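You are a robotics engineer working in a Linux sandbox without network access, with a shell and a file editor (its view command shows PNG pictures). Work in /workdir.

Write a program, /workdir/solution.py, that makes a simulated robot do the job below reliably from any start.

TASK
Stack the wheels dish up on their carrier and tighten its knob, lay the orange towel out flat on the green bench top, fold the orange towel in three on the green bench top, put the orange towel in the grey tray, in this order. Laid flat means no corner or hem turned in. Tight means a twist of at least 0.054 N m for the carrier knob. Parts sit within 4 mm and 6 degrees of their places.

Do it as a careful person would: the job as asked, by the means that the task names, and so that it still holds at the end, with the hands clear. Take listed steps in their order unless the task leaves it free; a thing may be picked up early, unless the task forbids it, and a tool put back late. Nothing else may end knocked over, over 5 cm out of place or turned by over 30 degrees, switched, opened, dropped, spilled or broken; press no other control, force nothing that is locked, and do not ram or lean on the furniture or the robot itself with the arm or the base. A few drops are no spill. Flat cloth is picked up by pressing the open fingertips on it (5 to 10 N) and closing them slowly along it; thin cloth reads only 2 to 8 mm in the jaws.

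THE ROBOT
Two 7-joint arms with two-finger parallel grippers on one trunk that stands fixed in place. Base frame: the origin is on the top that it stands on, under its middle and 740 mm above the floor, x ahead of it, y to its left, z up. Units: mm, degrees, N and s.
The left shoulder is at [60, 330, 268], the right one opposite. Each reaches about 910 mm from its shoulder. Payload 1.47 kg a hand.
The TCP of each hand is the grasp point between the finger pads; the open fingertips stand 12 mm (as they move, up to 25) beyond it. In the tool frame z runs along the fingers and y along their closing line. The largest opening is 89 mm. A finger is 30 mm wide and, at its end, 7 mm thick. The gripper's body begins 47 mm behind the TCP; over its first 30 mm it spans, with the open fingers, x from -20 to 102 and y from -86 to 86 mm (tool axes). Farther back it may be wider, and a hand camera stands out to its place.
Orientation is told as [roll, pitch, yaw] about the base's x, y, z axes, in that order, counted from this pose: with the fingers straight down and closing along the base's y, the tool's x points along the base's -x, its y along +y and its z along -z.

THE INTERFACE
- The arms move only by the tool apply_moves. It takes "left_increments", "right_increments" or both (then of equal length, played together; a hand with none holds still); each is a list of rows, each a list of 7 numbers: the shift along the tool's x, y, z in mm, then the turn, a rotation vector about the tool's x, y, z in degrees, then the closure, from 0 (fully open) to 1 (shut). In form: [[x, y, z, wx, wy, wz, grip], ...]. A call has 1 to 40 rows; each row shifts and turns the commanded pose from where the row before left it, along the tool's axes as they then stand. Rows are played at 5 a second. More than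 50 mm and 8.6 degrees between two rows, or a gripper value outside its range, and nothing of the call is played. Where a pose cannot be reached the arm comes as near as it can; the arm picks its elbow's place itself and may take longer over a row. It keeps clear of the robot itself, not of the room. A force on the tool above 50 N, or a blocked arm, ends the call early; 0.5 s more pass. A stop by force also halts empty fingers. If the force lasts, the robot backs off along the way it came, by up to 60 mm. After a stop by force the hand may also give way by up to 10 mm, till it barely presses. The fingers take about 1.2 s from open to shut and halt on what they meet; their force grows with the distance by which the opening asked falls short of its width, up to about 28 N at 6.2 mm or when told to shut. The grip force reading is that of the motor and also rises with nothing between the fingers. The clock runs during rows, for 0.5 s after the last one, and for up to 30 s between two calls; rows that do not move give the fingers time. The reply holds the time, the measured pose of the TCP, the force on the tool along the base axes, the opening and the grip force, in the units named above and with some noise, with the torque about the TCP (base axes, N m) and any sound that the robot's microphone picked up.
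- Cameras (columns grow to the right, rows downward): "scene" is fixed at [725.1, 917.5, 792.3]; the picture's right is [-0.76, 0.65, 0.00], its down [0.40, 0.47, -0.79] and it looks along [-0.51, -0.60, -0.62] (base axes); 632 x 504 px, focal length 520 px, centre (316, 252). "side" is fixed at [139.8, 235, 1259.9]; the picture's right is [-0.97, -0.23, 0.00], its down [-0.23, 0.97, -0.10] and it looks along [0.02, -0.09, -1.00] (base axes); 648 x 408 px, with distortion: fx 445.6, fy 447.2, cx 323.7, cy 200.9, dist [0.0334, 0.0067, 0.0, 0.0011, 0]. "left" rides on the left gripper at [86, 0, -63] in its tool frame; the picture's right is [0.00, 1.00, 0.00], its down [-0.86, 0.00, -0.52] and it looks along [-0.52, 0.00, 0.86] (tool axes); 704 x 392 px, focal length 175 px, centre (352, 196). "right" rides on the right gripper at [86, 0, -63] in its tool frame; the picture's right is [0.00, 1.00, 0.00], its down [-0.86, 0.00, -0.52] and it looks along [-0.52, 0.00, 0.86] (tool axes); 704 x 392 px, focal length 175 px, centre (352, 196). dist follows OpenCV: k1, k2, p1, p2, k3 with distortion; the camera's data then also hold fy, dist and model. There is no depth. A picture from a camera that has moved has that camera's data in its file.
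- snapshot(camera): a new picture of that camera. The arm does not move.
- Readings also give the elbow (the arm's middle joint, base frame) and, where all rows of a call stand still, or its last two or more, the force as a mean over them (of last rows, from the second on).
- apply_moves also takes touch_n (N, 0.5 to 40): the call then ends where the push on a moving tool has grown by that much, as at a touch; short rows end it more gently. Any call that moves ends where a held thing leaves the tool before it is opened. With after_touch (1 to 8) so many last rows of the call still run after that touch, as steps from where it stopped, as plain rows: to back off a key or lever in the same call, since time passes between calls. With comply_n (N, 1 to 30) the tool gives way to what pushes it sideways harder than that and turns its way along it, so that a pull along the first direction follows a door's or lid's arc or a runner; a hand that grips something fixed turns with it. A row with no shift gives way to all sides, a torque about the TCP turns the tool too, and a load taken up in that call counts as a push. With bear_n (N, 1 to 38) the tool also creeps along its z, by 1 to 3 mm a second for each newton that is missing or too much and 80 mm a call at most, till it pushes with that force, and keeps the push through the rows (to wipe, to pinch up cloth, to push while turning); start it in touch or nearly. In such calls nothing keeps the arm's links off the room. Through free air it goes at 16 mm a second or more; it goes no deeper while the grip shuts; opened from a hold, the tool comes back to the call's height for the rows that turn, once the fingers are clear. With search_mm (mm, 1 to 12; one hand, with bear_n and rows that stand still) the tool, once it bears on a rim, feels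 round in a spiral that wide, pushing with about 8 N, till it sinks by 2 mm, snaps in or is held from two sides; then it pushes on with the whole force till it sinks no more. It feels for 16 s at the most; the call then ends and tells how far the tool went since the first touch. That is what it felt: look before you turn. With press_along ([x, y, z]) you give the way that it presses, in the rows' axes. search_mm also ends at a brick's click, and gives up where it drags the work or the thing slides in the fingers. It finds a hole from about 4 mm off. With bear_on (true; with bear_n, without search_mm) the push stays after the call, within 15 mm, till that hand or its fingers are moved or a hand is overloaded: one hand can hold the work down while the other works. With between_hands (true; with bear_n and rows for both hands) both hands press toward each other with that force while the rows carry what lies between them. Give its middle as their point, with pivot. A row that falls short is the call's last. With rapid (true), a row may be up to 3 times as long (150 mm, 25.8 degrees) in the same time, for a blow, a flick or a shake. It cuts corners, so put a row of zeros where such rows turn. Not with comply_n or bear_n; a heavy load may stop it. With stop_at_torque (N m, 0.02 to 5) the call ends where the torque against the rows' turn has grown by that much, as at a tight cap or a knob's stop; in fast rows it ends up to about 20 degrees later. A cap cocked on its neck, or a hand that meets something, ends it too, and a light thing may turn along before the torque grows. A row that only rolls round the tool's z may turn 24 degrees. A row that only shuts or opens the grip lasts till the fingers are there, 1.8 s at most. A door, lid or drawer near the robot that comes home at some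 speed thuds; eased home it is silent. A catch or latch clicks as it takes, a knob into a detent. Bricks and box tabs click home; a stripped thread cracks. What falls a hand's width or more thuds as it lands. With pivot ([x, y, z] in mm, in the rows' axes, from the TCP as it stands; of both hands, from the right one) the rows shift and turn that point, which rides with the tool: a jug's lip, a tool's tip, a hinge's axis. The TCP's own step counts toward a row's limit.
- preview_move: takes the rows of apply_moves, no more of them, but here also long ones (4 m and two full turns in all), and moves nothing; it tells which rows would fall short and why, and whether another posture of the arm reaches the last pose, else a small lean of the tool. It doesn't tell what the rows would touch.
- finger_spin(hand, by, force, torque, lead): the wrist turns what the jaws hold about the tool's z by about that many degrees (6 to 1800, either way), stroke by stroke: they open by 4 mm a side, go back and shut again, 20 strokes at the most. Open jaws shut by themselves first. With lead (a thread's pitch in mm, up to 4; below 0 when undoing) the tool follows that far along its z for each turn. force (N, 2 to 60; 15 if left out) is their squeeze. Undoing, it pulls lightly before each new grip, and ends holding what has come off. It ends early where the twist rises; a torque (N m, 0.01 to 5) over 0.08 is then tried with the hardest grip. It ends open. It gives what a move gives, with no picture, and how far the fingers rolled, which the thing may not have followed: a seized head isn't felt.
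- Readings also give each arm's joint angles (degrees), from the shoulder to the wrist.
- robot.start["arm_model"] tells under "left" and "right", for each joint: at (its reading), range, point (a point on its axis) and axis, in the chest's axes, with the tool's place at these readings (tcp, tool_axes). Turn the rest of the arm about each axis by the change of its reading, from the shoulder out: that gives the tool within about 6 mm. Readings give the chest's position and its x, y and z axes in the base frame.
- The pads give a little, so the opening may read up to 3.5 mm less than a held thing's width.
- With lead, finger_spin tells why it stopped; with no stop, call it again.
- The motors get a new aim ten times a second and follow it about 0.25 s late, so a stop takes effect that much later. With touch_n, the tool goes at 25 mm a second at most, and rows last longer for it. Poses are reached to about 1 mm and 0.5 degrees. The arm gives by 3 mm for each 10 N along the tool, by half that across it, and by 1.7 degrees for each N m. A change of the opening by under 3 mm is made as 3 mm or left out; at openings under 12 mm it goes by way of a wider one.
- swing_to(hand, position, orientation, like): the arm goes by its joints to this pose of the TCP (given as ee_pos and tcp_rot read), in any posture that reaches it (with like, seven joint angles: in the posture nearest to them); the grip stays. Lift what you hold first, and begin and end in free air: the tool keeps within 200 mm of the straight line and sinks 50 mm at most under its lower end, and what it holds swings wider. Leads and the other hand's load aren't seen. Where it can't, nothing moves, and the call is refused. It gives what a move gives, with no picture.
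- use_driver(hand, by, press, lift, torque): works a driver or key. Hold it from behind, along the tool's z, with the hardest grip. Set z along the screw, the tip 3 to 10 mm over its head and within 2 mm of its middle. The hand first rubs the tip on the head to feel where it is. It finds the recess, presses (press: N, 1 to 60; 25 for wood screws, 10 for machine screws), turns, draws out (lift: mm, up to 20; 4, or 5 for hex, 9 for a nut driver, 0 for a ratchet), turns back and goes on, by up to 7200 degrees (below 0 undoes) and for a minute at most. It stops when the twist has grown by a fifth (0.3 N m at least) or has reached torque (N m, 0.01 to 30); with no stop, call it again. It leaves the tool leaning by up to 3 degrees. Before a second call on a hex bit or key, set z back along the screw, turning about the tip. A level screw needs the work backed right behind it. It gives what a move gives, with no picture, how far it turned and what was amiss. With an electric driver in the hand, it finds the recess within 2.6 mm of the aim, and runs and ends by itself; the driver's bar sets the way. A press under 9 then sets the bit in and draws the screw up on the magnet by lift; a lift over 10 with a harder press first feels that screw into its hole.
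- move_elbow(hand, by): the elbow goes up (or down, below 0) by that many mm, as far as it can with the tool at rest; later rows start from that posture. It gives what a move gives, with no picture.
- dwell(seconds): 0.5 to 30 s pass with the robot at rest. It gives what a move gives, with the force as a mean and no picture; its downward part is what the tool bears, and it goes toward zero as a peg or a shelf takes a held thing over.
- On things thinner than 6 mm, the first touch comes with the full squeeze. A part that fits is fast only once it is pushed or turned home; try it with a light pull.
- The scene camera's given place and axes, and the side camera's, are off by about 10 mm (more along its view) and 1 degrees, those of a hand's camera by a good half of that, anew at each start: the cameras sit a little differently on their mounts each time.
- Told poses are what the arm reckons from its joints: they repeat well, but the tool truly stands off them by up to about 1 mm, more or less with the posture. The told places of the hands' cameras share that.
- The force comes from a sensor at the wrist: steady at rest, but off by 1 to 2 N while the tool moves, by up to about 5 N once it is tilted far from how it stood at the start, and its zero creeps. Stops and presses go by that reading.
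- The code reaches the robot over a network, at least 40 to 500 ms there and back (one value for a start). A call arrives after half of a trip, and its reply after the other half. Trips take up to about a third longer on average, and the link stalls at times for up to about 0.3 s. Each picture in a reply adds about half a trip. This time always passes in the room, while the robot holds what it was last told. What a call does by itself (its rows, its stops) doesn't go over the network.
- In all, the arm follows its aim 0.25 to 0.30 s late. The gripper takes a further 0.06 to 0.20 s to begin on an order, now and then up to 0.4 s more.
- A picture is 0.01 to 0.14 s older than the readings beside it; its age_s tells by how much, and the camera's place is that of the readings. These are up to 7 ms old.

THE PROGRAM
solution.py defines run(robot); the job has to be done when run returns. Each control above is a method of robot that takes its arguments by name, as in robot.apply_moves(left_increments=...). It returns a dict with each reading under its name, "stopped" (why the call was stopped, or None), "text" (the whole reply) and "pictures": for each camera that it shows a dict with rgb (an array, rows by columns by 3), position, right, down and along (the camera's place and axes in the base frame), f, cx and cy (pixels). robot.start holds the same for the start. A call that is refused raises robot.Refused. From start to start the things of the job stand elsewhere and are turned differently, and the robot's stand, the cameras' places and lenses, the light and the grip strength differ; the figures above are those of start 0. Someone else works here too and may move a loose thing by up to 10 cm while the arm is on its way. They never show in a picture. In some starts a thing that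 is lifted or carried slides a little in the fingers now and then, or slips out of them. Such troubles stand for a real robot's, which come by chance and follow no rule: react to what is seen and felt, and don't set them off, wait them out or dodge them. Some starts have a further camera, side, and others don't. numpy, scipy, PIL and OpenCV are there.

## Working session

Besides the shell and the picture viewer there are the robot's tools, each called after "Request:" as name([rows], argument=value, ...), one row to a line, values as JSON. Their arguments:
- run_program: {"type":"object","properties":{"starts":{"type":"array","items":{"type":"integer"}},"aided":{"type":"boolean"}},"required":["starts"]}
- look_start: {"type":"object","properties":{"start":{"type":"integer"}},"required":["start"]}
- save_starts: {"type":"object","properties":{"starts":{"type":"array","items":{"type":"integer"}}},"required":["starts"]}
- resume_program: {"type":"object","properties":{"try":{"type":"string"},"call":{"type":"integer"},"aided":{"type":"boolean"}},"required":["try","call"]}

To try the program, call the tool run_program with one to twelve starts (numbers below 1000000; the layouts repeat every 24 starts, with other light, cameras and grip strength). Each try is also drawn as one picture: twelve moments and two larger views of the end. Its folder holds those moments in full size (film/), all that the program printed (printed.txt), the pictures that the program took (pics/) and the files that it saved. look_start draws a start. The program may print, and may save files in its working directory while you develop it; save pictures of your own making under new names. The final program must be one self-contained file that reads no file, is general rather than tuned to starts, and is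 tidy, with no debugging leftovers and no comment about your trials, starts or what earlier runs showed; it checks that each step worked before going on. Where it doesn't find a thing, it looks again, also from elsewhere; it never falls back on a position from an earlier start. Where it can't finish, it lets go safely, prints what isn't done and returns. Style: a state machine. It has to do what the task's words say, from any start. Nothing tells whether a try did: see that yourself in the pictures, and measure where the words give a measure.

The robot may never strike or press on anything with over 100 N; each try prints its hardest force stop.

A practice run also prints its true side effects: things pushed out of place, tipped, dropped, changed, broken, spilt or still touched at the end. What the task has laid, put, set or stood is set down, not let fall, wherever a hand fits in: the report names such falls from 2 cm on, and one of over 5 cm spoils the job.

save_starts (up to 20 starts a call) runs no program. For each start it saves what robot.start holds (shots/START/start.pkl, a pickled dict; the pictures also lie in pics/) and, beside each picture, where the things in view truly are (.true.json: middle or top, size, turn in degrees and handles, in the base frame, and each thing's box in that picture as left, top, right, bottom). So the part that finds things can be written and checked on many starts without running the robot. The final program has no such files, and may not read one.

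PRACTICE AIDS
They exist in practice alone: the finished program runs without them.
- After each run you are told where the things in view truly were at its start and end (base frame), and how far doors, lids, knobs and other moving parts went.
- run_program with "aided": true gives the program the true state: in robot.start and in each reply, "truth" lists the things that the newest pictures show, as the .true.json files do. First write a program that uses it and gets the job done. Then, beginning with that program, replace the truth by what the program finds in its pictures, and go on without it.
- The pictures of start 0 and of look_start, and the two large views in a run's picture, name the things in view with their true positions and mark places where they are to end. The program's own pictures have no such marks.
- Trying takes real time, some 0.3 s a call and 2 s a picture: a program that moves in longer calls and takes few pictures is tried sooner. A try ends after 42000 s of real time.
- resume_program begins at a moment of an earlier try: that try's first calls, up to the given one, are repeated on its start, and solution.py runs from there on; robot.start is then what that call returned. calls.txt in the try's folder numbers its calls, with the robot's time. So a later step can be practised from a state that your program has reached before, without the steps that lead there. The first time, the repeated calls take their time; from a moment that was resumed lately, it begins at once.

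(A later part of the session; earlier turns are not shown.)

```bash
cd /workdir; cat src/a_core.py src/z_run.py
```

```text
"""Stack the wheels on their carrier and tighten its knob, then lay the towel out flat, fold it
in three and put it in the tray.

Units are mm, degrees and N, in the base frame. A pose is [x, y, z, heading, lean_x, lean_y]: the
TCP, the compass direction of the hand's camera side, and how far the wrist leans along x and y.
"""
import math
from collections import Counter, namedtuple
from enum import Enum, auto
from itertools import product

import cv2
import numpy as np
from scipy.optimize import least_squares
from scipy.spatial.transform import Rotation

# The robot.
HANDS = ("left", "right")
OTHER = {"left": "right", "right": "left"}
SIDE = {"left": 1.0, "right": -1.0}
SHOULDER = {"left": np.array([60.0, 330.0, 268.0]), "right": np.array([60.0, -330.0, 268.0])}
UPPER_ARM, FOREARM, WRIST_OFFSET, HAND_LENGTH = 297.7, 351.2, 76.0, 247.0
SHOULDER_HOUSING = 88.0  # how far its middle stands out to the inner side of the arm
WRIST_SPAN = (142.0, 638.0)  # least and greatest distance from the shoulder to the wrist
ROLL_LIMIT = 165.0
ELBOW_SWING_LIMIT = 120.0  # sideways from its highest place
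WOUND_UP = 80.0  # twist of the upper arm beyond which raising the elbow no longer undoes it
ELBOW_BACK_LIMIT = -100.0  # there is a wall behind the robot
OPEN = 88.9
CAMERA = (92.0, 0.0, -72.0)  # middle of a hand camera's housing, in the tool frame

# The things.
WHEEL_COUNT, WHEEL_RADIUS, WHEEL_HEIGHT = 4, 28.0, 26.0
HUB_RADIUS, HUB_HEIGHT = 22.5, 25.5
KNOB_RADIUS, KNOB_HEIGHT, KNOB_NECK, THREAD_PITCH = 14.5, 18.0, 5.0, 1.25
FOOT_RADIUS, FOOT_HEIGHT, ROD_TOP = 45.0, 14.0, 127.0
STACK_TOP = FOOT_HEIGHT + WHEEL_COUNT * WHEEL_HEIGHT
TOWEL_LENGTH, TOWEL_WIDTH = 356.0, 254.0
TRAY_LENGTH, TRAY_WIDTH, TRAY_HEIGHT, TRAY_FLOOR = 330.0, 200.0, 25.0, 4.0


class Setback(Exception):
    """A step went wrong in a way that is worth another attempt."""


class NoWay(Setback):
    """No clear way was found for an arm, and nothing has moved."""


# ---------------------------------------------------------------------------------- geometry

def wrap(angle, period=360.0):
    return (angle + period / 2) % period - period / 2


def length(vector):
    return np.linalg.norm(vector, axis=-1)


def unit(vector):
    return vector / np.maximum(length(vector), 1e-9)[..., None]


def compass(angle):
    return np.stack([np.cos(np.radians(angle)), np.sin(np.radians(angle))], axis=-1)


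def bearing(vector):
    return np.degrees(np.arctan2(vector[..., 1], vector[..., 0]))


def turned(points, angle):
    return np.asarray(points) @ np.array([compass(angle), compass(angle + 90)])


def azimuth(hand, point):
    return bearing(point[..., :2] - SHOULDER[hand][:2])


def at_height(point, z):
    return np.array([point[0], point[1], z], float)


def shifted(pose, shift):
    """The pose moved by an (x, y) or (x, y, z) shift."""
    moved = np.array(pose, float)
    moved[..., :len(shift)] += shift
    return moved


def raised(pose, by):
    return shifted(pose, (0.0, 0.0, by))


def axes_of(pose):
    """The tool's axes, as columns, for one pose or an array of them."""
    flat = np.reshape(pose, (-1, 6))
    cos, sin = compass(flat[:, 3]).T
    zero = np.zeros(len(flat))
    upright = np.stack([cos, sin, zero, sin, -cos, zero, zero, zero, zero - 1], -1).reshape(-1, 3, 3)
    lean = Rotation.from_rotvec(np.stack([-flat[:, 5], flat[:, 4], zero], -1), degrees=True)
    return (lean.as_matrix() @ upright).reshape(np.shape(pose)[:-1] + (3, 3))


def pose_of(position, axes):
    up = -axes[:, 2]
    lean = unit(up[:2]) * math.degrees(math.atan2(length(up[:2]), up[2]))
    side = Rotation.from_rotvec([lean[1], -lean[0], 0.0], degrees=True).apply(axes[:, 0])
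    return np.array([*position, bearing(side), *lean])


def pose_holding(point, offset, heading, lean=(0.0, 0.0)):
    """The pose(s) at which the tool-frame point `offset` lies at `point`."""
    shape = np.broadcast_shapes(np.shape(point)[:-1], np.shape(heading), np.shape(lean)[:-1])
    pose = np.zeros(shape + (6,))
    pose[..., 3], pose[..., 4:] = heading, lean
    pose[..., :3] = point - point_on(pose, offset)
    return pose


def point_on(pose, offset):
    """Where the tool-frame point `offset` lies at this pose."""
    return pose[..., :3] + (axes_of(pose) @ np.asarray(offset, float)[..., None])[..., 0]


def offset_of(pose, point):
    return axes_of(pose).T @ (point - pose[:3])


def tip_length(opening):
    """How far the fingertips stand beyond the TCP; they swing out on 55 mm links."""
    return math.sqrt(55.0 ** 2 - (opening / 2 - 9.0) ** 2) - 30.0


def resampled(path, count):
    """`count` evenly numbered points along a sequence of poses or points."""
    path = np.asarray(path, float)
    where = np.linspace(0, len(path) - 1, count)
    return np.stack([np.interp(where, np.arange(len(path)), column) for column in path.T], -1)


# --------------------------------------------------------------------------- room for the arms

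class Block(namedtuple("Block", "centre radius top half angle", defaults=((0.0, 0.0), 0.0))):
    """An upright obstacle: a rectangle with the given half sides, grown by a radius."""

    def gap(self, points):
        """Distance in plan from the points to the outline, negative inside."""
        along = compass(self.angle)
        x, y = points[..., 0] - self.centre[0], points[..., 1] - self.centre[1]
        u = np.abs(x * along[0] + y * along[1]) - self.half[0]
        v = np.abs(y * along[0] - x * along[1]) - self.half[1]
        return corner_distance(u, v) - self.radius

    def distance(self, points):
        return corner_distance(self.gap(points), points[..., 2] - self.top)


def corner_distance(u, v):
    return np.hypot(np.maximum(u, 0), np.maximum(v, 0)) + np.minimum(np.maximum(u, v), 0)


TRUNK = [Block((0.0, 0.0), 26.0, 1500.0), Block((0.0, 0.0), 48.0, 100.0),
         Block((-12.0, 0.0), 4.0, 130.0, (78.0, 26.0))]
PEDESTALS = [Block(SHOULDER[hand][:2], radius, top) for hand in HANDS
             for radius, top in ((50.0, 320.0), (64.0, 12.0))]


def hand_balls(opening, load):
    """Balls [x, y, z, radius] in the tool frame that cover the hand, its camera and a round load."""
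    y, z = opening / 2, tip_length(opening)
    balls = [(*CAMERA, 28), (58, 0, -103, 18), (-48, 0, -105, 30),
             (0, 0, -145, 48), (0, 0, -200, 48), (0, 0, -250, 50)] + ([(0, 0, 19, load)] if load else [])
    for s in (-1, 1):
        balls += [(8, s * (y + 4), z - 7, 7), (-8, s * (y + 4), z - 7, 7), (0, s * (y + 7), z - 30, 15),
                  (0, s * (y + 20), z - 58, 22), (0, s * 25, -85, 38)]
    return np.array(balls, float)


def posture(hand, pose, axes):
    """Wrist and elbow of the elbow-up posture, and the mm that it has to spare of reach and from the wall."""
    shoulder, tool_z = SHOULDER[hand], axes[..., 2]
    heel = pose[..., :3] - HAND_LENGTH * tool_z
    outward = unit((heel - shoulder) * [1, 1, 0])
    wrist = heel - WRIST_OFFSET * unit(outward - (outward * tool_z).sum(-1, keepdims=True) * tool_z)
    span, ahead = length(wrist - shoulder), ((wrist - shoulder) * outward).sum(-1)
    bend = np.arccos(np.clip((UPPER_ARM ** 2 + span ** 2 - FOREARM ** 2) / (2 * UPPER_ARM * span), -1, 1))
    rise = (np.arctan2(wrist[..., 2] - shoulder[2], ahead) + bend)[..., None]
    elbow = shoulder + UPPER_ARM * (np.cos(rise) * outward + np.sin(rise) * [0, 0, 1])
    from_wall = wall_gap(elbow, SIDE[hand] * outward[..., 1])
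    return wrist, elbow, np.minimum.reduce([span - WRIST_SPAN[0], WRIST_SPAN[1] - span, ahead - 110.0, from_wall - 5.0])


def wall_gap(elbow, facing):
    """Room between the wall and the elbow. The forearm's housing stands far out on one side of it, and the
    upper arm's less far on the other; `facing` is the cosine between the forearm's side and the wall's."""
    return elbow[..., 0] - np.maximum(30.0 * np.abs(facing), 85.0 * facing - 20.0) - ELBOW_BACK_LIMIT


class Body:
    """One arm as a set of balls, at a pose or an array of poses."""

    def __init__(self, hand, pose, opening, load=0.0, first_joint=None):
        self.hand, self.pose = hand, pose
        axes, balls = axes_of(pose), hand_balls(opening, load)
        wrist, elbow, self.spare = posture(hand, pose, axes)
        self.span = length(wrist - SHOULDER[hand])
        outer_side = SIDE[hand] * unit(np.cross([0, 0, 1], wrist - SHOULDER[hand]))
        housing = -outer_side if first_joint is None else np.append(compass(-SIDE[hand] * (first_joint + 90.0)), 0.0)
        links = [wrist + 60.0 * outer_side, SHOULDER[hand] + SHOULDER_HOUSING * housing]
        links += [wrist + t * (elbow - wrist) for t in (0.0, 0.25, 0.5, 0.75, 1.0)]
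        links += [elbow + t * (SHOULDER[hand] - elbow) for t in (0.3, 0.6, 1.0)]
        self.in_hand = len(balls)
        self.centres = np.concatenate([pose[..., None, :3] + balls[:, :3] @ np.swapaxes(axes, -1, -2),
                                       np.stack(links, -2)], -2)
        self.radii = np.concatenate([balls[:, 3], [55, 62, 58, 58, 58, 62, 68, 62, 62, 75]])

    def roll(self):
        """How far the last joint may be turned; a sideways lean turns it, the more so with an inward one."""
        ahead, lean = azimuth(self.hand, self.centres[..., 5, :]), self.pose[..., 4:]
        outward, sideways = (lean * compass(ahead)).sum(-1), (lean * compass(ahead + 90.0)).sum(-1)
        upright = self.pose[..., 3] - ahead
        return np.maximum(np.abs(upright), np.abs(upright - sideways * np.clip(1.0 - 0.05 * outward, 0.7, 2.5)))

    def room(self, blocks):
        """The least margin at each pose: of reach, of wrist roll and to the obstacles."""
        count = self.in_hand
        hand, radii = self.centres[..., :count, :], self.radii[:count]
        margins = [self.spare, ROLL_LIMIT - self.roll(),
                   hand[..., 0, 2] - radii[0], (hand[..., 0] - radii).min(-1) - ELBOW_BACK_LIMIT + 50.0,
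                   (length(hand - SHOULDER[self.hand]) - radii).min(-1) - 90.0]
        other_arm = Block(SHOULDER[OTHER[self.hand]][:2], 76.0, 600.0)
        margins += [(block.distance(self.centres) - self.radii).min(-1) for block in TRUNK]
        margins += [(block.distance(hand) - radii).min(-1) for block in [other_arm, *PEDESTALS, *blocks]]
        return np.minimum.reduce(margins)

    def gap_to(self, other):
        apart = length(self.centres[..., :, None, :] - other.centres[..., None, :, :])
        return (apart - self.radii[:, None] - other.radii).min((-1, -2))


def arc(hand, start, goal, bulge, delay):
    """Poses from start to goal that go round the shoulder rather than past it. A `delay` over 1 puts off the roll."""
    def polar(pose):
        angle = azimuth(hand, pose)
        return [angle, length(pose[:2] - SHOULDER[hand][:2]), pose[2], pose[3] - angle,
                pose[4:] @ compass(angle), pose[4:] @ compass(angle + 90)]

    count = 2 + int(max(length(goal[:3] - start[:3]) / 55.0, length(goal[3:] - start[3:]) / 20.0, bulge / 20.0))
    angle, reach, z, roll, out, across = resampled([polar(start), polar(goal)], count).T
    part = np.linspace(0.0, 1.0, count)
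    reach = reach + bulge * np.sin(math.pi * part)
    roll = roll[0] + (roll[-1] - roll[0]) * part / (part + delay * (1.0 - part))
    lean = compass(angle) * out[:, None] + compass(angle + 90) * across[:, None]
    return np.column_stack([SHOULDER[hand][:2] + compass(angle) * reach[:, None], z, angle + roll, lean])


def within_reach(hand, point, nearest, farthest):
    """The point, moved along the line from the shoulder until it lies at a fitting distance."""
    away = point[:2] - SHOULDER[hand][:2]
    return SHOULDER[hand][:2] + unit(away) * np.clip(length(away), nearest, farthest)


def routes(hand, start, goal):
    """Ways from start to goal, the shortest first."""
    for level in (0.0, 125.0, 205.0, 280.0):
        if 0.0 < level <= min(start[2], goal[2]):
            continue
        for nearest in (300.0, 0.0)[level == 0.0:]:
            first, last = (np.array([*within_reach(hand, pose, nearest, math.inf), level, *pose[3:]])
                           if pose[2] < level else pose for pose in (start, goal))
            climb = resampled([start, first], 1 + math.ceil(length(first - start) / 55.0))
            sink = resampled([last, goal], 1 + math.ceil(length(last - goal) / 55.0))
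            for delay, bulge in product((1.0, 5.0, 0.2), (0.0, 80.0, 160.0, -80.0)):
                yield np.concatenate([climb[:-1], arc(hand, first, last, bulge, delay), sink[1:]])


# ------------------------------------------------------------------------------------ motion

class Linkage:
    """Foresees how an arm's joints follow the tool, each step with the least change of angles."""

    def __init__(self, hand, model, chest):
        self.hand, self.rest, self.axes = hand, np.array(model["at"]), unit(np.array(model["axis"]))
        self.points = np.array(model["point"]) + chest
        self.tcp, self.tool_axes = np.array(model["tcp"]) + chest, np.array(model["tool_axes"]).T

    def frames(self, angles):
        """A point on each joint's axis, these axes, the TCP and the tool's axes."""
        turn, shift, points, axes = np.eye(3), np.zeros(3), [], []
        joints = Rotation.from_rotvec(self.axes * (angles - self.rest)[:, None], degrees=True).as_matrix()
        for point, axis, joint in zip(self.points, self.axes, joints):
            points.append(turn @ point + shift)
            axes.append(turn @ axis)
            turn, shift = turn @ joint, shift + turn @ (point - joint @ point)
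        return np.array(points), np.array(axes), turn @ self.tcp + shift, turn @ self.tool_axes

    def clear_steps(self, angles, poses):
        """How many steps the arm can take along the poses: with its elbow at ease, and with it off the wall."""
        angles, gaps, asides, twists = np.array(angles, float), [], [], []
        for pose, goal in zip(poses, axes_of(poses)):
            for part in (0.34, 0.5, 1.0):
                points, axes, tcp, tool_axes = self.frames(angles)
                lack = np.concatenate([pose[:3] - tcp, Rotation.from_matrix(goal @ tool_axes.T).as_rotvec()])
                rates = np.vstack([np.cross(axes, tcp - points).T, axes.T])
                angles += part * np.degrees(np.linalg.pinv(rates) @ lack).clip(-30.0, 30.0)
            points, axes = self.frames(angles)[:2]
            elbow, wrist = points[[3, 5], :2] - SHOULDER[self.hand][:2]
            gaps.append(wall_gap(points[3], -SIDE[self.hand] * axes[3, 0]))
            asides.append(abs(elbow @ turned(unit(wrist), 90.0)))
            twists.append(abs(angles[2]))
        gaps, asides, twists = np.array([gaps, asides, twists])
        cramped = (gaps < min(0.0, gaps[0] - 5.0)) | (asides > max(ELBOW_SWING_LIMIT, asides[0] + 40.0))
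        if twists[0] < WOUND_UP < twists.max():
            cramped[1:] |= twists[1:] > 0.6 * WOUND_UP
        at_wall = gaps < np.minimum(np.where(np.arange(len(gaps)) > 1, -10.0, -28.0), gaps[0] - 2.0)
        return [np.append(barred, True).argmax() - 1 for barred in (cramped, at_wall)]


class Arms:
    """Moves the two arms by poses in the base frame and keeps their latest readings."""

    def __init__(self, robot):
        self.robot, self.reading = robot, robot.start
        self.linkage = {hand: Linkage(hand, robot.start["arm_model"][hand], robot.start["chest position"])
                        for hand in HANDS}
        self.aim = {hand: self.pose(hand) for hand in HANDS}
        self.opening = {hand: self.width(hand) for hand in HANDS}
        self.was_hindered = False  # on the last way through free air; the next one is then felt out slowly

    def pose(self, hand):
        turn = Rotation.from_euler("xyz", self.reading[hand + "_tcp_rot"], degrees=True)
        pose = pose_of(self.reading[hand + "_ee_pos"], turn.as_matrix() * [-1, 1, -1])
        by_joint = azimuth(hand, pose) + SIDE[hand] * self.joints(hand)[6]
        pose[3] = by_joint + wrap(pose[3] - by_joint)
        return pose

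    def joints(self, hand):
        return self.reading[hand + "_joint angles"]

    def width(self, hand):
        return float(np.clip(self.reading[hand + "_gripper_width"], 0.0, OPEN))

    def force(self, hand):
        return np.array(self.reading.get(hand + "_mean force", self.reading[hand + "_contact_force"]))

    def holds(self, hand):
        return self.opening[hand] == 0.0 and self.width(hand) > 1.15

    def body(self, hand):
        return Body(hand, self.aim[hand], self.width(hand), first_joint=self.joints(hand)[0])

    def note(self, reply, hands=()):
        """Take in a reply. A hand that was stopped or fell short goes on from where it is."""
        self.reading = reply
        for hand in hands:
            pose = self.pose(hand)
            if reply["stopped"] or length(pose - self.aim[hand]) > 8.0:
                self.aim[hand] = pose
        return reply["stopped"]

    def take_over(self, reply, hand):
        """Go on from wherever a built-in skill has left the hand."""
        self.reading = reply
        self.aim[hand] = self.pose(hand)

    def rest(self, seconds):
        self.note(self.robot.dwell(seconds=seconds))

    def follow(self, paths, opening=None, step=40.0, turn=8.0, **options):
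        """Lead each hand through its poses, in step with the other. Returns why it stopped, or None.

        `opening` and `step` (mm a row) are one value, or one for each pose.
        """
        count = len(next(iter(paths.values())))
        steps = np.broadcast_to(step, count)
        tracks = {hand: [np.append(self.aim[hand], self.opening[hand])] for hand in paths}
        for index in range(count):
            goals = {hand: np.append(path[index], self.opening[hand] if opening is None
                                     else np.broadcast_to(opening, count)[index]) for hand, path in paths.items()}
            changes = [goals[hand] - tracks[hand][-1] for hand in paths]
            rows = max(max(length(c[:3]) / steps[index], length(c[3:6]) / turn) for c in changes)
            for hand, track in tracks.items():
                track.extend(resampled([track[-1], goals[hand]], max(1, math.ceil(rows - 1e-6)) + 1)[1:])
        return self.play({hand: np.array(track) for hand, track in tracks.items()}, options)

    def play(self, tracks, options):
        """Send the tracks in calls of up to 40 rows, raising an elbow where it would stray too far."""
        first, last, lifted = 0, len(next(iter(tracks.values()))) - 1, set()
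        while first < last:
            clear = {hand: self.linkage[hand].clear_steps(self.joints(hand), track[first:first + 41, :6])
                     for hand, track in tracks.items()}
            cramped = min(clear, key=clear.get)
            end = first + clear[cramped][0]
            if (cramped, first) in lifted:
                end = max(end, first + min(4, *(steps[1] for steps in clear.values())))
                if end == first:
                    return "there is no room for the elbow"
            if end > first:
                rows = {hand + "_increments": self.rows(track[first:end + 1]) for hand, track in tracks.items()}
                reply = self.robot.apply_moves(**rows, **options)
                for hand, track in tracks.items():
                    self.aim[hand], self.opening[hand] = track[end, :6].copy(), track[end, 6]
                if self.note(reply, tracks):
                    return reply["stopped"]
                if any(length(self.aim[hand][:3] - track[end, :3]) > 35.0 for hand, track in tracks.items()):
                    return "an arm fell short"
            if end < min(first + 40, last):
                lifted.add((cramped, end))
                self.note(self.robot.move_elbow(hand=cramped, by=250))
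            first = end
        return None

    @staticmethod
    def rows(track):
        axes = axes_of(track[:, :6])
        into_tool = np.swapaxes(axes[:-1], 1, 2)
        shifts = (into_tool @ np.diff(track[:, :3], axis=0)[..., None])[..., 0]
        turns = Rotation.from_matrix(into_tool @ axes[1:]).as_rotvec(degrees=True)
        closures = np.clip(1.0 - track[1:, 6] / OPEN, 0.0, 1.0)
        return np.column_stack([shifts, turns, closures]).round(4).tolist()

    def move(self, hand, *poses, **how):
        return self.follow({hand: poses}, **how)

    def grip(self, hand, opening):
        return self.move(hand, self.aim[hand], opening=opening)

    def swing(self, hand, pose, first_joint):
        """Go to an upright pose by the joints, with the first one at about this angle."""
        orientation = Rotation.from_matrix(axes_of(pose) * [-1, 1, -1]).as_euler("xyz", degrees=True)
        like = np.array([first_joint, 0.0, -SIDE[hand] * azimuth(hand, pose) - first_joint, 117.0, 0.0, 63.0, 0.0])
        reply = self.robot.swing_to(hand=hand, position=pose[:3].tolist(), orientation=orientation.tolist(), like=like.tolist())
        self.take_over(reply, hand)

    def settle(self, hand, pose):
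        """Go to a nearby pose in free air and work off what the arm lacks of it."""
        self.move(hand, pose, step=15.0)
        lack = pose - self.pose(hand)
        if length(lack[:2]) > 1.5 or length(lack[4:]) > 1.0:
            self.move(hand, self.aim[hand] + 0.7 * lack)

    def route(self, hand, goal, blocks, opening, load, other, apart):
        """The first way with room to spare that stays `apart` from the other arm, else the roomiest: (margin, poses)."""
        best = (-math.inf, None)
        for path in routes(hand, self.aim[hand], goal):
            body = Body(hand, resampled(path, 3 * len(path) - 2), opening, load)
            room = body.room(blocks)
            margin = min(room.min() - min(room[0] - 2.0, room[-1] - 2.0, 12.0), body.gap_to(other).min() - apart)
            if margin > best[0]:
                best = (margin, path)
            if margin >= 0.0:
                break
        return best

    def stages(self, goals, blocks, opening, load):
        """The paths to the goals: both hands at once where they keep apart, else one after the other."""
        wide = {hand: max(self.width(hand), opening or 0.0) for hand in HANDS}
        now = {hand: self.body(hand) for hand in HANDS}
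        then = {hand: Body(hand, goals[hand], wide[hand]) if hand in goals else now[hand] for hand in HANDS}
        apart = min(now["left"].gap_to(now["right"]), then["left"].gap_to(then["right"]), 45.0) - 4.0

        def way(hand, bodies):
            return self.route(hand, goals[hand], blocks, wide[hand], load, bodies[OTHER[hand]], apart)

        late = {hand: way(hand, then) for hand in goals}
        count = max(len(path) for _, path in late.values())
        stages = [{hand: resampled(path, count) for hand, (_, path) in late.items()}]
        margin = min(margin for margin, _ in late.values())
        if len(goals) == 2:
            gaps = Body("left", stages[0]["left"], wide["left"]).gap_to(Body("right", stages[0]["right"], wide["right"]))
            if gaps.min() < apart or margin < 0.0:
                early = {hand: way(hand, now) for hand in HANDS}
                lead = max(HANDS, key=lambda hand: min(early[hand][0], late[OTHER[hand]][0]))
                margin = min(early[lead][0], late[OTHER[lead]][0])
                stages = [{lead: early[lead][1]}, {OTHER[lead]: late[OTHER[lead]][1]}]
        if margin < -12.0:
            raise NoWay("there is no clear way for the arm")
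        return stages

    def travel(self, goals, blocks, opening=None, load=0.0):
        """Bring one hand or both through free air to their goals."""
        pace = dict(step=28.0, turn=8.4) if load else dict(rapid=True, step=70.0, turn=23.0)
        pace = dict(step=12.0, turn=4.0, touch_n=12.0) if self.was_hindered else pace
        for stage in self.stages(goals, blocks, opening, load) if goals else []:
            self.was_hindered = True
            stopped = self.follow({hand: [*path[1:], path[-1]] for hand, path in stage.items()}, opening, **pace)
            if stopped:
                raise Setback(stopped)
            for hand in stage:
                if length(self.pose(hand) - goals[hand]) > 8.0:
                    self.move(hand, goals[hand], step=15.0, turn=4.0, touch_n=12.0)
                if length(self.pose(hand) - goals[hand]) > 8.0:
                    raise Setback(f"the {hand} arm fell short of its goal")
            self.was_hindered = False


# ----------------------------------------------------------------------------- state machine

TIME_LIMIT = 2400.0  # s; then the robot gives up
MOST_VISITS = {State.FREE_HANDS: 20, State.SET_ASIDE: 14, State.TURN_OVER: 14, State.TAKE_OFF_WHEEL: 6, State.TIGHTEN_KNOB: 6,
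               State.LIFT_TOWEL: 26, State.SCOOP_TOWEL: 24, State.CHECK_TOWEL: 100}
TAKING_HOLD = (State.LIFT_TOWEL, State.SMOOTH_TOWEL, State.FOLD_TOWEL, State.SCOOP_TOWEL)
TIME_LIMIT = 900.0  # DEV


class Job:
    def __init__(self, robot):
        self.robot, self.cell = robot, Cell(robot)
        self.carrier, self.towel = CarrierWork(self.cell), TowelWork(self.cell)
        self.handlers = {
            State.SURVEY: self.survey,
            State.CHECK_CARRIER: self.carrier.check_carrier,
            State.PICK_PART: self.carrier.pick_part,
            State.TURN_OVER: self.carrier.turn_over,
            State.SET_ASIDE: self.carrier.set_aside,
            State.BRING_OVER_ROD: self.carrier.bring_over_rod,
            State.THREAD_WHEEL: self.carrier.thread_wheel,
            State.TAKE_OFF_WHEEL: self.carrier.take_off_wheel,
            State.START_KNOB: self.carrier.start_knob,
            State.TIGHTEN_KNOB: self.carrier.tighten_knob,
            State.CHECK_TOWEL: self.towel.check_towel,
            State.LIFT_TOWEL: self.towel.lift_towel,
            State.LAY_TOWEL: self.towel.lay_towel,
            State.SMOOTH_TOWEL: self.towel.smooth_towel,
            State.FOLD_TOWEL: self.towel.fold_towel,
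            State.SCOOP_TOWEL: self.towel.scoop_towel,
            State.STOW_TOWEL: self.towel.stow_towel,
            State.CHECK_TRAY: self.towel.check_tray,
            State.FREE_HANDS: self.free_hands,
        }

    def survey(self):
        self.cell.survey()
        if self.cell.carrier is None:
            raise Setback("the carrier is not in view")
        return State.CHECK_TOWEL if self.carrier.knob_is_tight else State.CHECK_CARRIER

    def free_hands(self):
        self.cell.free_hands()
        return State.SURVEY

    def step(self, state):
        """Run one state and return the next."""
        try:
            return self.handlers[state]()
        except (Setback, self.robot.Refused) as trouble:
            print(f"{state.name}: {trouble}")
            return self.recovery(state, trouble)

    def recovery(self, state, trouble):
        """The state that follows a setback."""
        if state is State.BRING_OVER_ROD and self.carrier.holds_part():
            return State.SET_ASIDE
        if state in (State.LIFT_TOWEL, State.LAY_TOWEL) and self.towel.hangs_by_one_hand():
            return State.LAY_TOWEL
        if state in (State.SCOOP_TOWEL, State.STOW_TOWEL) and self.towel.may_stow_again():
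            return State.STOW_TOWEL
        if state in TAKING_HOLD and isinstance(trouble, NoWay):
            return State.CHECK_TOWEL
        return State.FREE_HANDS

    def undone(self):
        steps = {"stack the wheels": self.cell.stacked == WHEEL_COUNT, "tighten the knob": self.carrier.knob_is_tight,
                 "lay the towel out flat": self.towel.was_flat, "fold the towel in three": self.towel.is_pleated,
                 "put the towel in the tray": self.towel.is_stowed}
        return [step for step, done in steps.items() if not done]

    def run(self):
        state, visits = State.SURVEY, Counter()
        while (state is not State.DONE and visits[state] < MOST_VISITS.get(state, 40)
               and (self.cell.arms.reading["clock"] < TIME_LIMIT or any(map(self.cell.arms.holds, HANDS)))):
            visits[state] += 1
            print("DEV", state.name, self.robot.n, self.cell.arms.reading["clock"], self.cell.stacked, self.cell.carrier)
            if state is State.CHECK_TOWEL and visits[state] == 1: print("DEV mounts", {h: m.round(3).tolist() for h, m in self.cell.hand_eye.mount.items()})
            state = self.step(state)
        try:
            self.cell.free_hands()
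            self.cell.park()
        except (Setback, self.robot.Refused) as trouble:
            print(f"The arms are not parked: {trouble}")
        print("Not done: " + ", ".join(self.undone()) if self.undone() else "The job is done.")


def run(robot):
    Job(robot).run()
```

```bash
cd /workdir; cat src/e_cloth.py
```

```text
# ---------------------------------------------------------------------------- handling cloth

TIP = (0.0, 0.0, tip_length(0.0))
PINCH_OPENING, PINCH_FORCE = 34.0, 6.5
SCOOP_TRIAL = (25.0, 65.0)  # how far a scooped end is drawn back and up, to see that it all comes along

# Where a hand pinches the cloth, and the bearing of the hem there, from the right hand to the left.
Hold = namedtuple("Hold", "point hem")

# A station is [x, y, z, bearing, span]: the middle between the fingertips that hold a hem, the
# bearing from the right hand to the left, and their distance, which is 0 for a single hand.


def pinch_options(hand, hold, floor, blocks, onward):
    """The best poses, with their scores, in which the fingers stand on the cloth and close across its hem.

    The hand is to have room there, above there, and after each of the `onward` shifts.
    """
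    side, twist, tilt = (grid.ravel() for grid in np.meshgrid(
        (0.0, 180.0), np.arange(-60.0, 61.0, 15.0), np.arange(-30.0, 31.0, 7.5)))
    ahead = azimuth(hand, hold.point)
    heading = ahead + wrap(hold.hem + 90.0 - 90.0 * SIDE[hand] + side + twist - ahead)
    edge = TIP + np.outer(np.sign(tilt), (9.0, 0.0, 0.0))
    poses = pose_holding(at_height(hold.point, floor), edge, heading, compass(heading) * tilt[:, None])
    rooms = Body(hand, np.stack([poses, raised(poses, 60.0), *(shifted(poses, by) for by in onward)]), PINCH_OPENING).room(blocks)
    scores = (np.minimum(rooms[:2].min(0) - 15.0, 0.0) + 10.0 * np.minimum(rooms[:2].min(0) - 3.0, 0.0)
              + 0.5 * np.minimum(rooms.min(0), 0.0) - 0.2 * np.abs(twist) - 0.4 * np.abs(tilt) - side / 45.0)
    best = np.argsort(-scores)[:30]
    return poses[best], scores[best]


def pinch_doubt(cell, point):
    """What speaks against a pinch here: the bench's edge, a rigid thing between the jaws, earlier misses."""
    straddled = PINCH_OPENING / 2 + 8.0 - min((block.gap(point) for block in cell.blocks()), default=math.inf)
    return 2.0 * max(18.0 - cell.bench.margin(point), 0.0) + 300.0 * (straddled > 0.0) + 15.0 * cell.misses_at(point) ** 2


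def plan_clasp(cell, holds, onward=()):
    """The best clasp for these holds; its score is 0 at best."""
    options = {hand: pinch_options(hand, hold, cell.floor(hold.point), cell.blocks(), onward) for hand, hold in holds.items()}
    doubt = sum(pinch_doubt(cell, hold.point) for hold in holds.values())
    if len(holds) == 1:
        (hand, (poses, scores)), = options.items()
        return Clasp(cell, holds, {hand: poses[0]}, scores[0] - doubt)
    (left, left_scores), (right, right_scores) = options["left"], options["right"]
    gaps = Body("left", left[:, None], PINCH_OPENING).gap_to(Body("right", right[None], PINCH_OPENING))
    scores = left_scores[:, None] + right_scores + 2.0 * np.minimum(gaps + 8.0, 0.0)
    row, column = np.unravel_index(scores.argmax(), scores.shape)
    return Clasp(cell, holds, {"left": left[row], "right": right[column]}, scores.max() - doubt)


def cheapest_chain(costs, options, start):
    """The index of one option for each step, so that their costs and the changes between them are least."""
    changes = 0.004 * length(options[:, None] - options) ** 2
    total, came_from = costs[0] + 0.004 * length(options - start) ** 2, []
    for cost in costs[1:]:
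        sums = total[:, None] + changes
        came_from.append(sums.argmin(0))
        total = sums.min(0) + cost
    chain = [total.argmin()]
    for links in reversed(came_from):
        chain.append(links[chain[-1]])
    return chain[::-1]


def closely_spaced(stations, step=45.0):
    """The stations after the first, with more between those that lie far apart."""
    stations = np.asarray(stations, float)
    counts = np.ceil(np.abs(np.diff(stations, axis=0) * [1, 1, 1, 3, 0.5]).max(1) / step + 1e-6).astype(int)
    return np.concatenate([resampled(stations[index:index + 2], count + 1)[1:] for index, count in enumerate(counts)])


class Clasp:
    """One hand or both holding a hem."""

    WRISTS = np.array([(twist, x, y) for twist in range(-75, 76, 25) for x in range(-48, 49, 12)
                       for y in range(-48, 49, 12) if math.hypot(x, y) < 55], float)
    UNTWISTED = WRISTS[WRISTS[:, 0] == 0.0]
    LEAST_SPAN = WRIST_SPAN[0]

    def __init__(self, cell, holds, poses, score=0.0):
        self.cell, self.arms, self.holds, self.poses, self.score = cell, cell.arms, holds, dict(poses), score
        self.wrists = self.WRISTS  # the twists and leans to choose from while carrying
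        tips = np.array([point_on(poses[hand], TIP) for hand in HANDS if hand in poses])
        line = tips[0, :2] - tips[-1, :2]
        hem = bearing(line) if len(holds) == 2 else next(iter(holds.values())).hem
        self.station = np.array([*tips.mean(0), hem, length(line)])
        self.to_hem = {hand: poses[hand][3] - hem - wrap(hold.hem - hem) for hand, hold in holds.items()}

    def plan(self, stations):
        """(score, path of each hand) through the stations, with the wrists turned aside no more than needed."""
        stations = closely_spaced([self.station, *stations])
        steps, twists, leans = np.arange(len(stations)), self.wrists[:, 0], self.wrists[:, 1:]
        unease = 0.05 * np.abs(twists) + (0.06 + 0.3 * (stations[:, 2:3] < 40.0)) * length(leans)
        poses, bodies, rooms, paths, scores = {}, {}, {}, {}, {}
        for hand in self.holds:
            tips = stations[:, :3] + np.pad(SIDE[hand] * stations[:, 4:] / 2 * compass(stations[:, 3]), ((0, 0), (0, 1)))
            poses[hand] = pose_holding(tips[:, None], TIP, stations[:, 3:4] + self.to_hem[hand] + twists, leans)
            bodies[hand] = Body(hand, poses[hand], PINCH_OPENING)
            rooms[hand] = np.minimum(bodies[hand].room(self.cell.blocks()), bodies[hand].span - self.LEAST_SPAN)
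        for hand in (2 * list(self.holds))[:2 * len(self.holds) - 1]:
            room, start = rooms[hand], self.poses[hand][3:] - (self.station[3] + self.to_hem[hand], 0.0, 0.0)
            if OTHER[hand] in paths:
                other = Body(OTHER[hand], paths[OTHER[hand]][:, None], PINCH_OPENING)
                room = np.minimum(room, bodies[hand].gap_to(other) + 10.0)
            chain = cheapest_chain(unease + np.maximum(12.0 - room, 0.0), self.wrists, start)
            paths[hand] = poses[hand][steps, chain]
            scores[hand] = min(room[steps, chain].min() - 8.0, 0.0) - unease[steps, chain].mean()
        return sum(scores.values()), paths

    def carry(self, stations, step=28.0):
        score, paths = self.plan(stations)
        print("DEV carry", round(score, 1), np.round(stations[-1]))
        if score < -70.0:
            raise Setback("there is no clear way for the towel")
        if len(paths) == 1:
            self.cell.make_way(*next(iter(paths.items())))
        stopped = self.arms.follow(paths, step=step)
        if stopped or any(length(self.arms.pose(hand) - path[-1]) > 22.0 for hand, path in paths.items()):
            raise Setback(stopped or "an arm fell short with the towel")
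        self.station, self.poses = np.array(stations[-1], float), {hand: path[-1] for hand, path in paths.items()}

    def shift(self, *shifts, **how):
        """Move the hands alike, by each of the shifts from where they are."""
        return self.arms.follow({hand: [shifted(self.arms.aim[hand], by) for by in shifts] for hand in self.holds}, **how)

    def is_holding(self):
        return all(self.arms.holds(hand) for hand in self.holds)

    def press(self, outline, opening, force):
        """Set the fingertips on the cloth; tell whether it still lay there."""
        cell, arms, misses = self.cell, self.arms, self.cell.missed_pinches
        cell.missed_pinches = misses + [hold.point for hold in self.holds.values()]  # until the hands have got there
        cell.go({hand: raised(pose, 60.0) for hand, pose in self.poses.items()}, opening=opening)
        hand = next(iter(self.holds))
        if not outline.is_still_in(cell.look(hand), self.holds[hand].point):
            return False
        arms.aim.update({hand: arms.pose(hand) for hand in self.holds})
        stopped = arms.follow({hand: [raised(pose, 24.0), pose] for hand, pose in self.poses.items()}, step=(18.0, 4.0))
        if stopped:
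            raise Setback(stopped)
        self.bear_down(force)
        cell.missed_pinches = misses
        print("DEV pinch", [pose.round() for pose in self.poses.values()])
        return True

    def bear_down(self, force):
        arms = self.arms
        for _ in range(5):
            lack = {hand: force - arms.force(hand)[2] for hand in self.holds}
            if max(map(abs, lack.values())) < 2.0:
                break
            arms.follow({hand: [raised(arms.aim[hand], -0.3 * lack[hand])] for hand in self.holds})

    def take(self, outline):
        """Press the open fingertips on the cloth and close them; tell whether every hand has it."""
        if not self.press(outline, PINCH_OPENING, PINCH_FORCE):
            return False
        self.shift(*[(0.0, 0.0)] * 5, opening=[*np.linspace(PINCH_OPENING, 14.0, 4)[1:], 0.0, 0.0])
        print("DEV widths", [self.arms.width(hand) for hand in self.holds])
        self.cell.missed_pinches += [hold.point for hand, hold in self.holds.items() if not self.arms.holds(hand)]
        if not self.is_holding():
            self.let_go()
        return self.is_holding()

    def slide_range(self, way, most):
        """How far, up to `most`, the hands have room to slide this way."""
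        runs = np.arange(0.0, most + 1.0, 5.0)
        shifts = np.pad(np.outer(runs, compass(way)), ((0, 0), (0, 4)))
        room = np.min([Body(hand, pose + shifts, 16.0).room(self.cell.blocks()) for hand, pose in self.poses.items()], axis=0)
        return runs[np.logical_and.accumulate(room >= min(room[0], 3.0))].max()

    def slide(self, by):
        """Slide the fingertips along the bench, parting a little, and lift them off."""
        apart = 4.0 * compass(self.station[3])
        goals = {hand: [shifted(self.arms.aim[hand], by + SIDE[hand] * apart)] for hand in self.holds}
        self.arms.follow(goals, step=5.0, touch_n=20.0)
        self.shift((0.0, 0.0), (0.0, 0.0, 70.0), step=20.0)

    def stretch(self):
        """Part the hands until the hem between them is just taut."""
        arms, outward = self.arms, compass(self.station[3]) / 2
        arms.follow({hand: [shifted(arms.aim[hand], SIDE[hand] * outward * (TOWEL_LENGTH - self.station[4]))] for hand in HANDS},
                    step=3.0, touch_n=2.0)
        self.poses = dict(arms.aim)
        self.station[4] = length(point_on(self.poses["left"], TIP) - point_on(self.poses["right"], TIP)) - 4.0

    def let_go(self):
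        self.shift((0.0, 0.0), (0.0, 0.0), (0.0, 0.0, 70.0), opening=PINCH_OPENING, step=25.0)

    def remaining(self):
        """The clasp of those hands that still hold the cloth, as they stand now."""
        arms = self.arms
        poses = {hand: arms.aim[hand] for hand in self.holds if arms.holds(hand)}
        return Clasp(self.cell, {hand: Hold(pose[:2], pose[3] - self.to_hem[hand]) for hand, pose in poses.items()}, poses)


class Scoop(Clasp):
    """One hand taking all layers at the end of a folded strip: the inner finger pins them down, and the
    outer one sweeps in along the bench from beyond their edge."""

    WRISTS = Clasp.UNTWISTED
    LEAST_SPAN = WRIST_SPAN[0] + 65.0  # sweeping the end out again may bring the wrist that much nearer
    ALL_LAYERS = (5.2, 8.7)  # in the jaws; with more, a loop props them and the lower layers fall out

    def __init__(self, cell, hand, edge, end, side, twist, opening):
        """`end` is the bearing from the strip to its `edge`; `side` tells which finger is the inner one."""
        self.hand, self.edge, self.side, self.opening, outward = hand, edge, side, opening, compass(end + twist)
        self.ways_tried = []  # of laying it down
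        beyond = edge + (4.0 + 15.0 * abs(compass(twist)[1])) * compass(end)
        pin = at_height(beyond - opening * outward, cell.floor(edge) + 3.0)
        self.gathered = (edge - pin[:2]) @ compass(end)
        heading = azimuth(hand, pin) + wrap(end + twist - 90.0 * side - azimuth(hand, pin))
        pose = pose_holding(pin, self.inner_tip(opening), heading, self.dip(opening) * outward)
        room = Body(hand, np.stack([pose, raised(pose, 60.0)]), opening).room(cell.blocks()).min()
        score = min(room - 15.0, 0.0) + 10.0 * min(room - 3.0, cell.bench.margin(beyond) - 18.0, 0.0)
        super().__init__(cell, {hand: Hold(edge, end)}, {hand: pose}, score - 15.0 * cell.misses_at(edge) ** 2)
        self.station[:3] = pin

    def inner_tip(self, opening):
        return 0.0, self.side * opening / 2, tip_length(opening)

    @staticmethod
    def dip(opening):
        """The lean that keeps the outer fingertip on the bench while the inner one stands on the layers."""
        return min(math.degrees(4.0 / (opening + 7.0)), 8.0)

    def sweep(self, openings, lean=(0.0, 0.0)):
        """Move the jaws through these openings with the inner fingertip at rest."""
        aim = self.arms.aim[self.hand]
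        pin, outward = point_on(aim, self.inner_tip(max(self.arms.opening[self.hand], 7.0))), compass(aim[3] + 90.0 * self.side)
        poses = [pose_holding(pin, self.inner_tip(width), aim[3], lean + self.dip(width) * outward) for width in np.maximum(openings, 7.0)]
        self.arms.move(self.hand, *poses, opening=openings)

    def is_holding(self):
        return self.arms.holds(self.hand) and self.ALL_LAYERS[0] < self.arms.width(self.hand) < self.ALL_LAYERS[1]

    def take(self, outline):
        """Scoop the end up and lift it a little; put it back unless all its layers come along."""
        if not self.press(outline, self.opening, 7.0):
            return False
        self.sweep([*np.arange(self.opening - 4.0, 13.0, -4.0), 0.0, 0.0])
        shut = self.poses[self.hand] = self.arms.aim[self.hand]
        print("DEV scoop", self.arms.width(self.hand))
        if self.is_holding():
            self.shift((*(-SCOOP_TRIAL[0] * compass(self.station[3])), SCOOP_TRIAL[1]), step=16.0)
            print("DEV scoop", self.arms.width(self.hand))
        if self.is_holding() and not self.left_a_layer():
            return True
        self.arms.move(self.hand, raised(shut, 2.0), step=16.0)
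        self.let_go(self.opening + 8.0)
        return False

    def go_on_from_here(self):
        pose = self.poses[self.hand] = self.arms.aim[self.hand]
        self.station = np.array([*point_on(pose, TIP), pose[3] - self.to_hem[self.hand], 0.0])

    def left_a_layer(self):
        """Whether cloth still lies on the bench where the lifted end was."""
        view = self.cell.look(self.hand)
        places = self.edge + turned(level_grid((-14.0, -40.0), (-5.0, 41.0), 4.0, 0.0).reshape(-1, 3)[:, :2], self.station[3])
        points = np.column_stack([places, np.full(len(places), self.cell.floor(self.edge))])
        print("DEV left", view.sample(view.towel_mask(), points, 0.0).mean().round(2), self.cell.robot.n)
        return view.sample(view.towel_mask(), points, 0.0).mean() > 0.8

    def let_go(self, opening=54.0, lean=(0.0, 0.0)):
        """Sweep the gathered end out flat again and lift the fingers off."""
        self.sweep([*np.arange(16.0, opening, 8.0), opening], lean)
        self.shift((0.0, 0.0, 70.0), step=25.0)


def lay_stations(centre, way, hem, span, hang, gathered=27.0, drag=24.0):
    """Stations that lay a hanging cloth down round the centre, the hands going the given way.

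    So much of its length is `gathered` in the jaws, and by `drag` it is drawn along once it lies.
    """
    profile = np.array([(0.0, 1.08, drag + 36.0), (0.0, 1.01, drag + 30.0), (0.21, 0.9, drag), (0.36, 0.8, drag), (0.6, 0.6, drag),
                        (0.78, 0.42, drag), (0.93, 0.18, drag), (1.0, 0.06, 24.0), (1.0, 0.012, 0.0)])
    laid, hanging, still_to_drag = profile.T
    places = centre + np.outer(laid * (hang - gathered) - still_to_drag - hang / 2, compass(way))
    return np.column_stack([places, hanging * (hang - gathered), np.broadcast_to((hem, span), places.shape)])


def approach(clasp, start, goal, hang):
    """Stations that bring a hanging cloth from one station to above another, clear of tray and carrier.
    A single hand goes round its shoulder, at a distance that keeps the elbow off the wall."""
    stations = resampled([start, goal], 9)
    if len(clasp.holds) == 1:
        hand, = clasp.holds
        angle, reach = resampled([(azimuth(hand, end), length(end[:2] - SHOULDER[hand][:2])) for end in (start, goal)], 9).T
        stations[1:-1, :2] = (SHOULDER[hand][:2] + compass(angle) * np.maximum(reach, 330.0)[:, None])[1:-1]
    near = [Block(station[:2], 0.0, 0.0, (station[4] / 2 + 45.0, 45.0), station[3]).gap(clasp.cell.carrier) < WHEEL_RADIUS
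            for station in stations]
    stations[1:-1, 2] = hang + np.where(np.convolve(near, np.ones(5), "same")[1:-1] > 0, STACK_TOP, TRAY_HEIGHT)
    climb = stations[1, 2] - start[2]
    return [raised(start, climb / 2)] * int(climb > 20.0) + list(stations[1:-1:2])


def lay_sites(cell, hang, span):
    """(score, site): the best free place to lay the towel in each of three ranges of directions,
    clear of things and with its corners in easy reach."""
    pitch, sites = 5.0, []
    grid = level_grid((-50.0, -560.0), (600.0, 620.0), pitch, 0.0)[..., :2]
    clearance, around = cell.clearance(grid).astype(np.float32), level_grid((-210, -210), (211, 211), pitch, 0.0)
    for angle in np.arange(-80.0, 81.0, 5.0):
        shape = Block((0.0, 0.0), 0.0, 0.0, (hang / 2, span / 2), angle).gap(around) < pitch / 2
        free = cv2.erode(clearance, shape.astype(np.uint8), borderValue=-100.0)
        score = 0.6 * np.minimum(free, 50.0) + 2.5 * np.minimum(free, 18.0) - 0.1 * abs(angle) - 0.01 * length(grid - cell.towel)
        for hand, corner in zip(2 * HANDS, oblong_corners(Oblong(0.0, angle, hang, span), 15.0)):
            own, other, trunk, carrier = (length(grid + corner - place[:2]) for place in (
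                SHOULDER[hand], SHOULDER[OTHER[hand]], np.zeros(2), cell.carrier))
            strains = (260.0 - own, own - 620.0, 240.0 - other, 170.0 - trunk, 150.0 - carrier)
            score -= 0.003 * sum(np.maximum(strain, 0.0) ** 2 for strain in strains)
        sites.append((score.max(), Oblong(grid.reshape(-1, 2)[score.argmax()], angle, hang, span)))
    return [max(sites[first:first + 11], key=lambda site: site[0]) for first in (0, 11, 22)]
```

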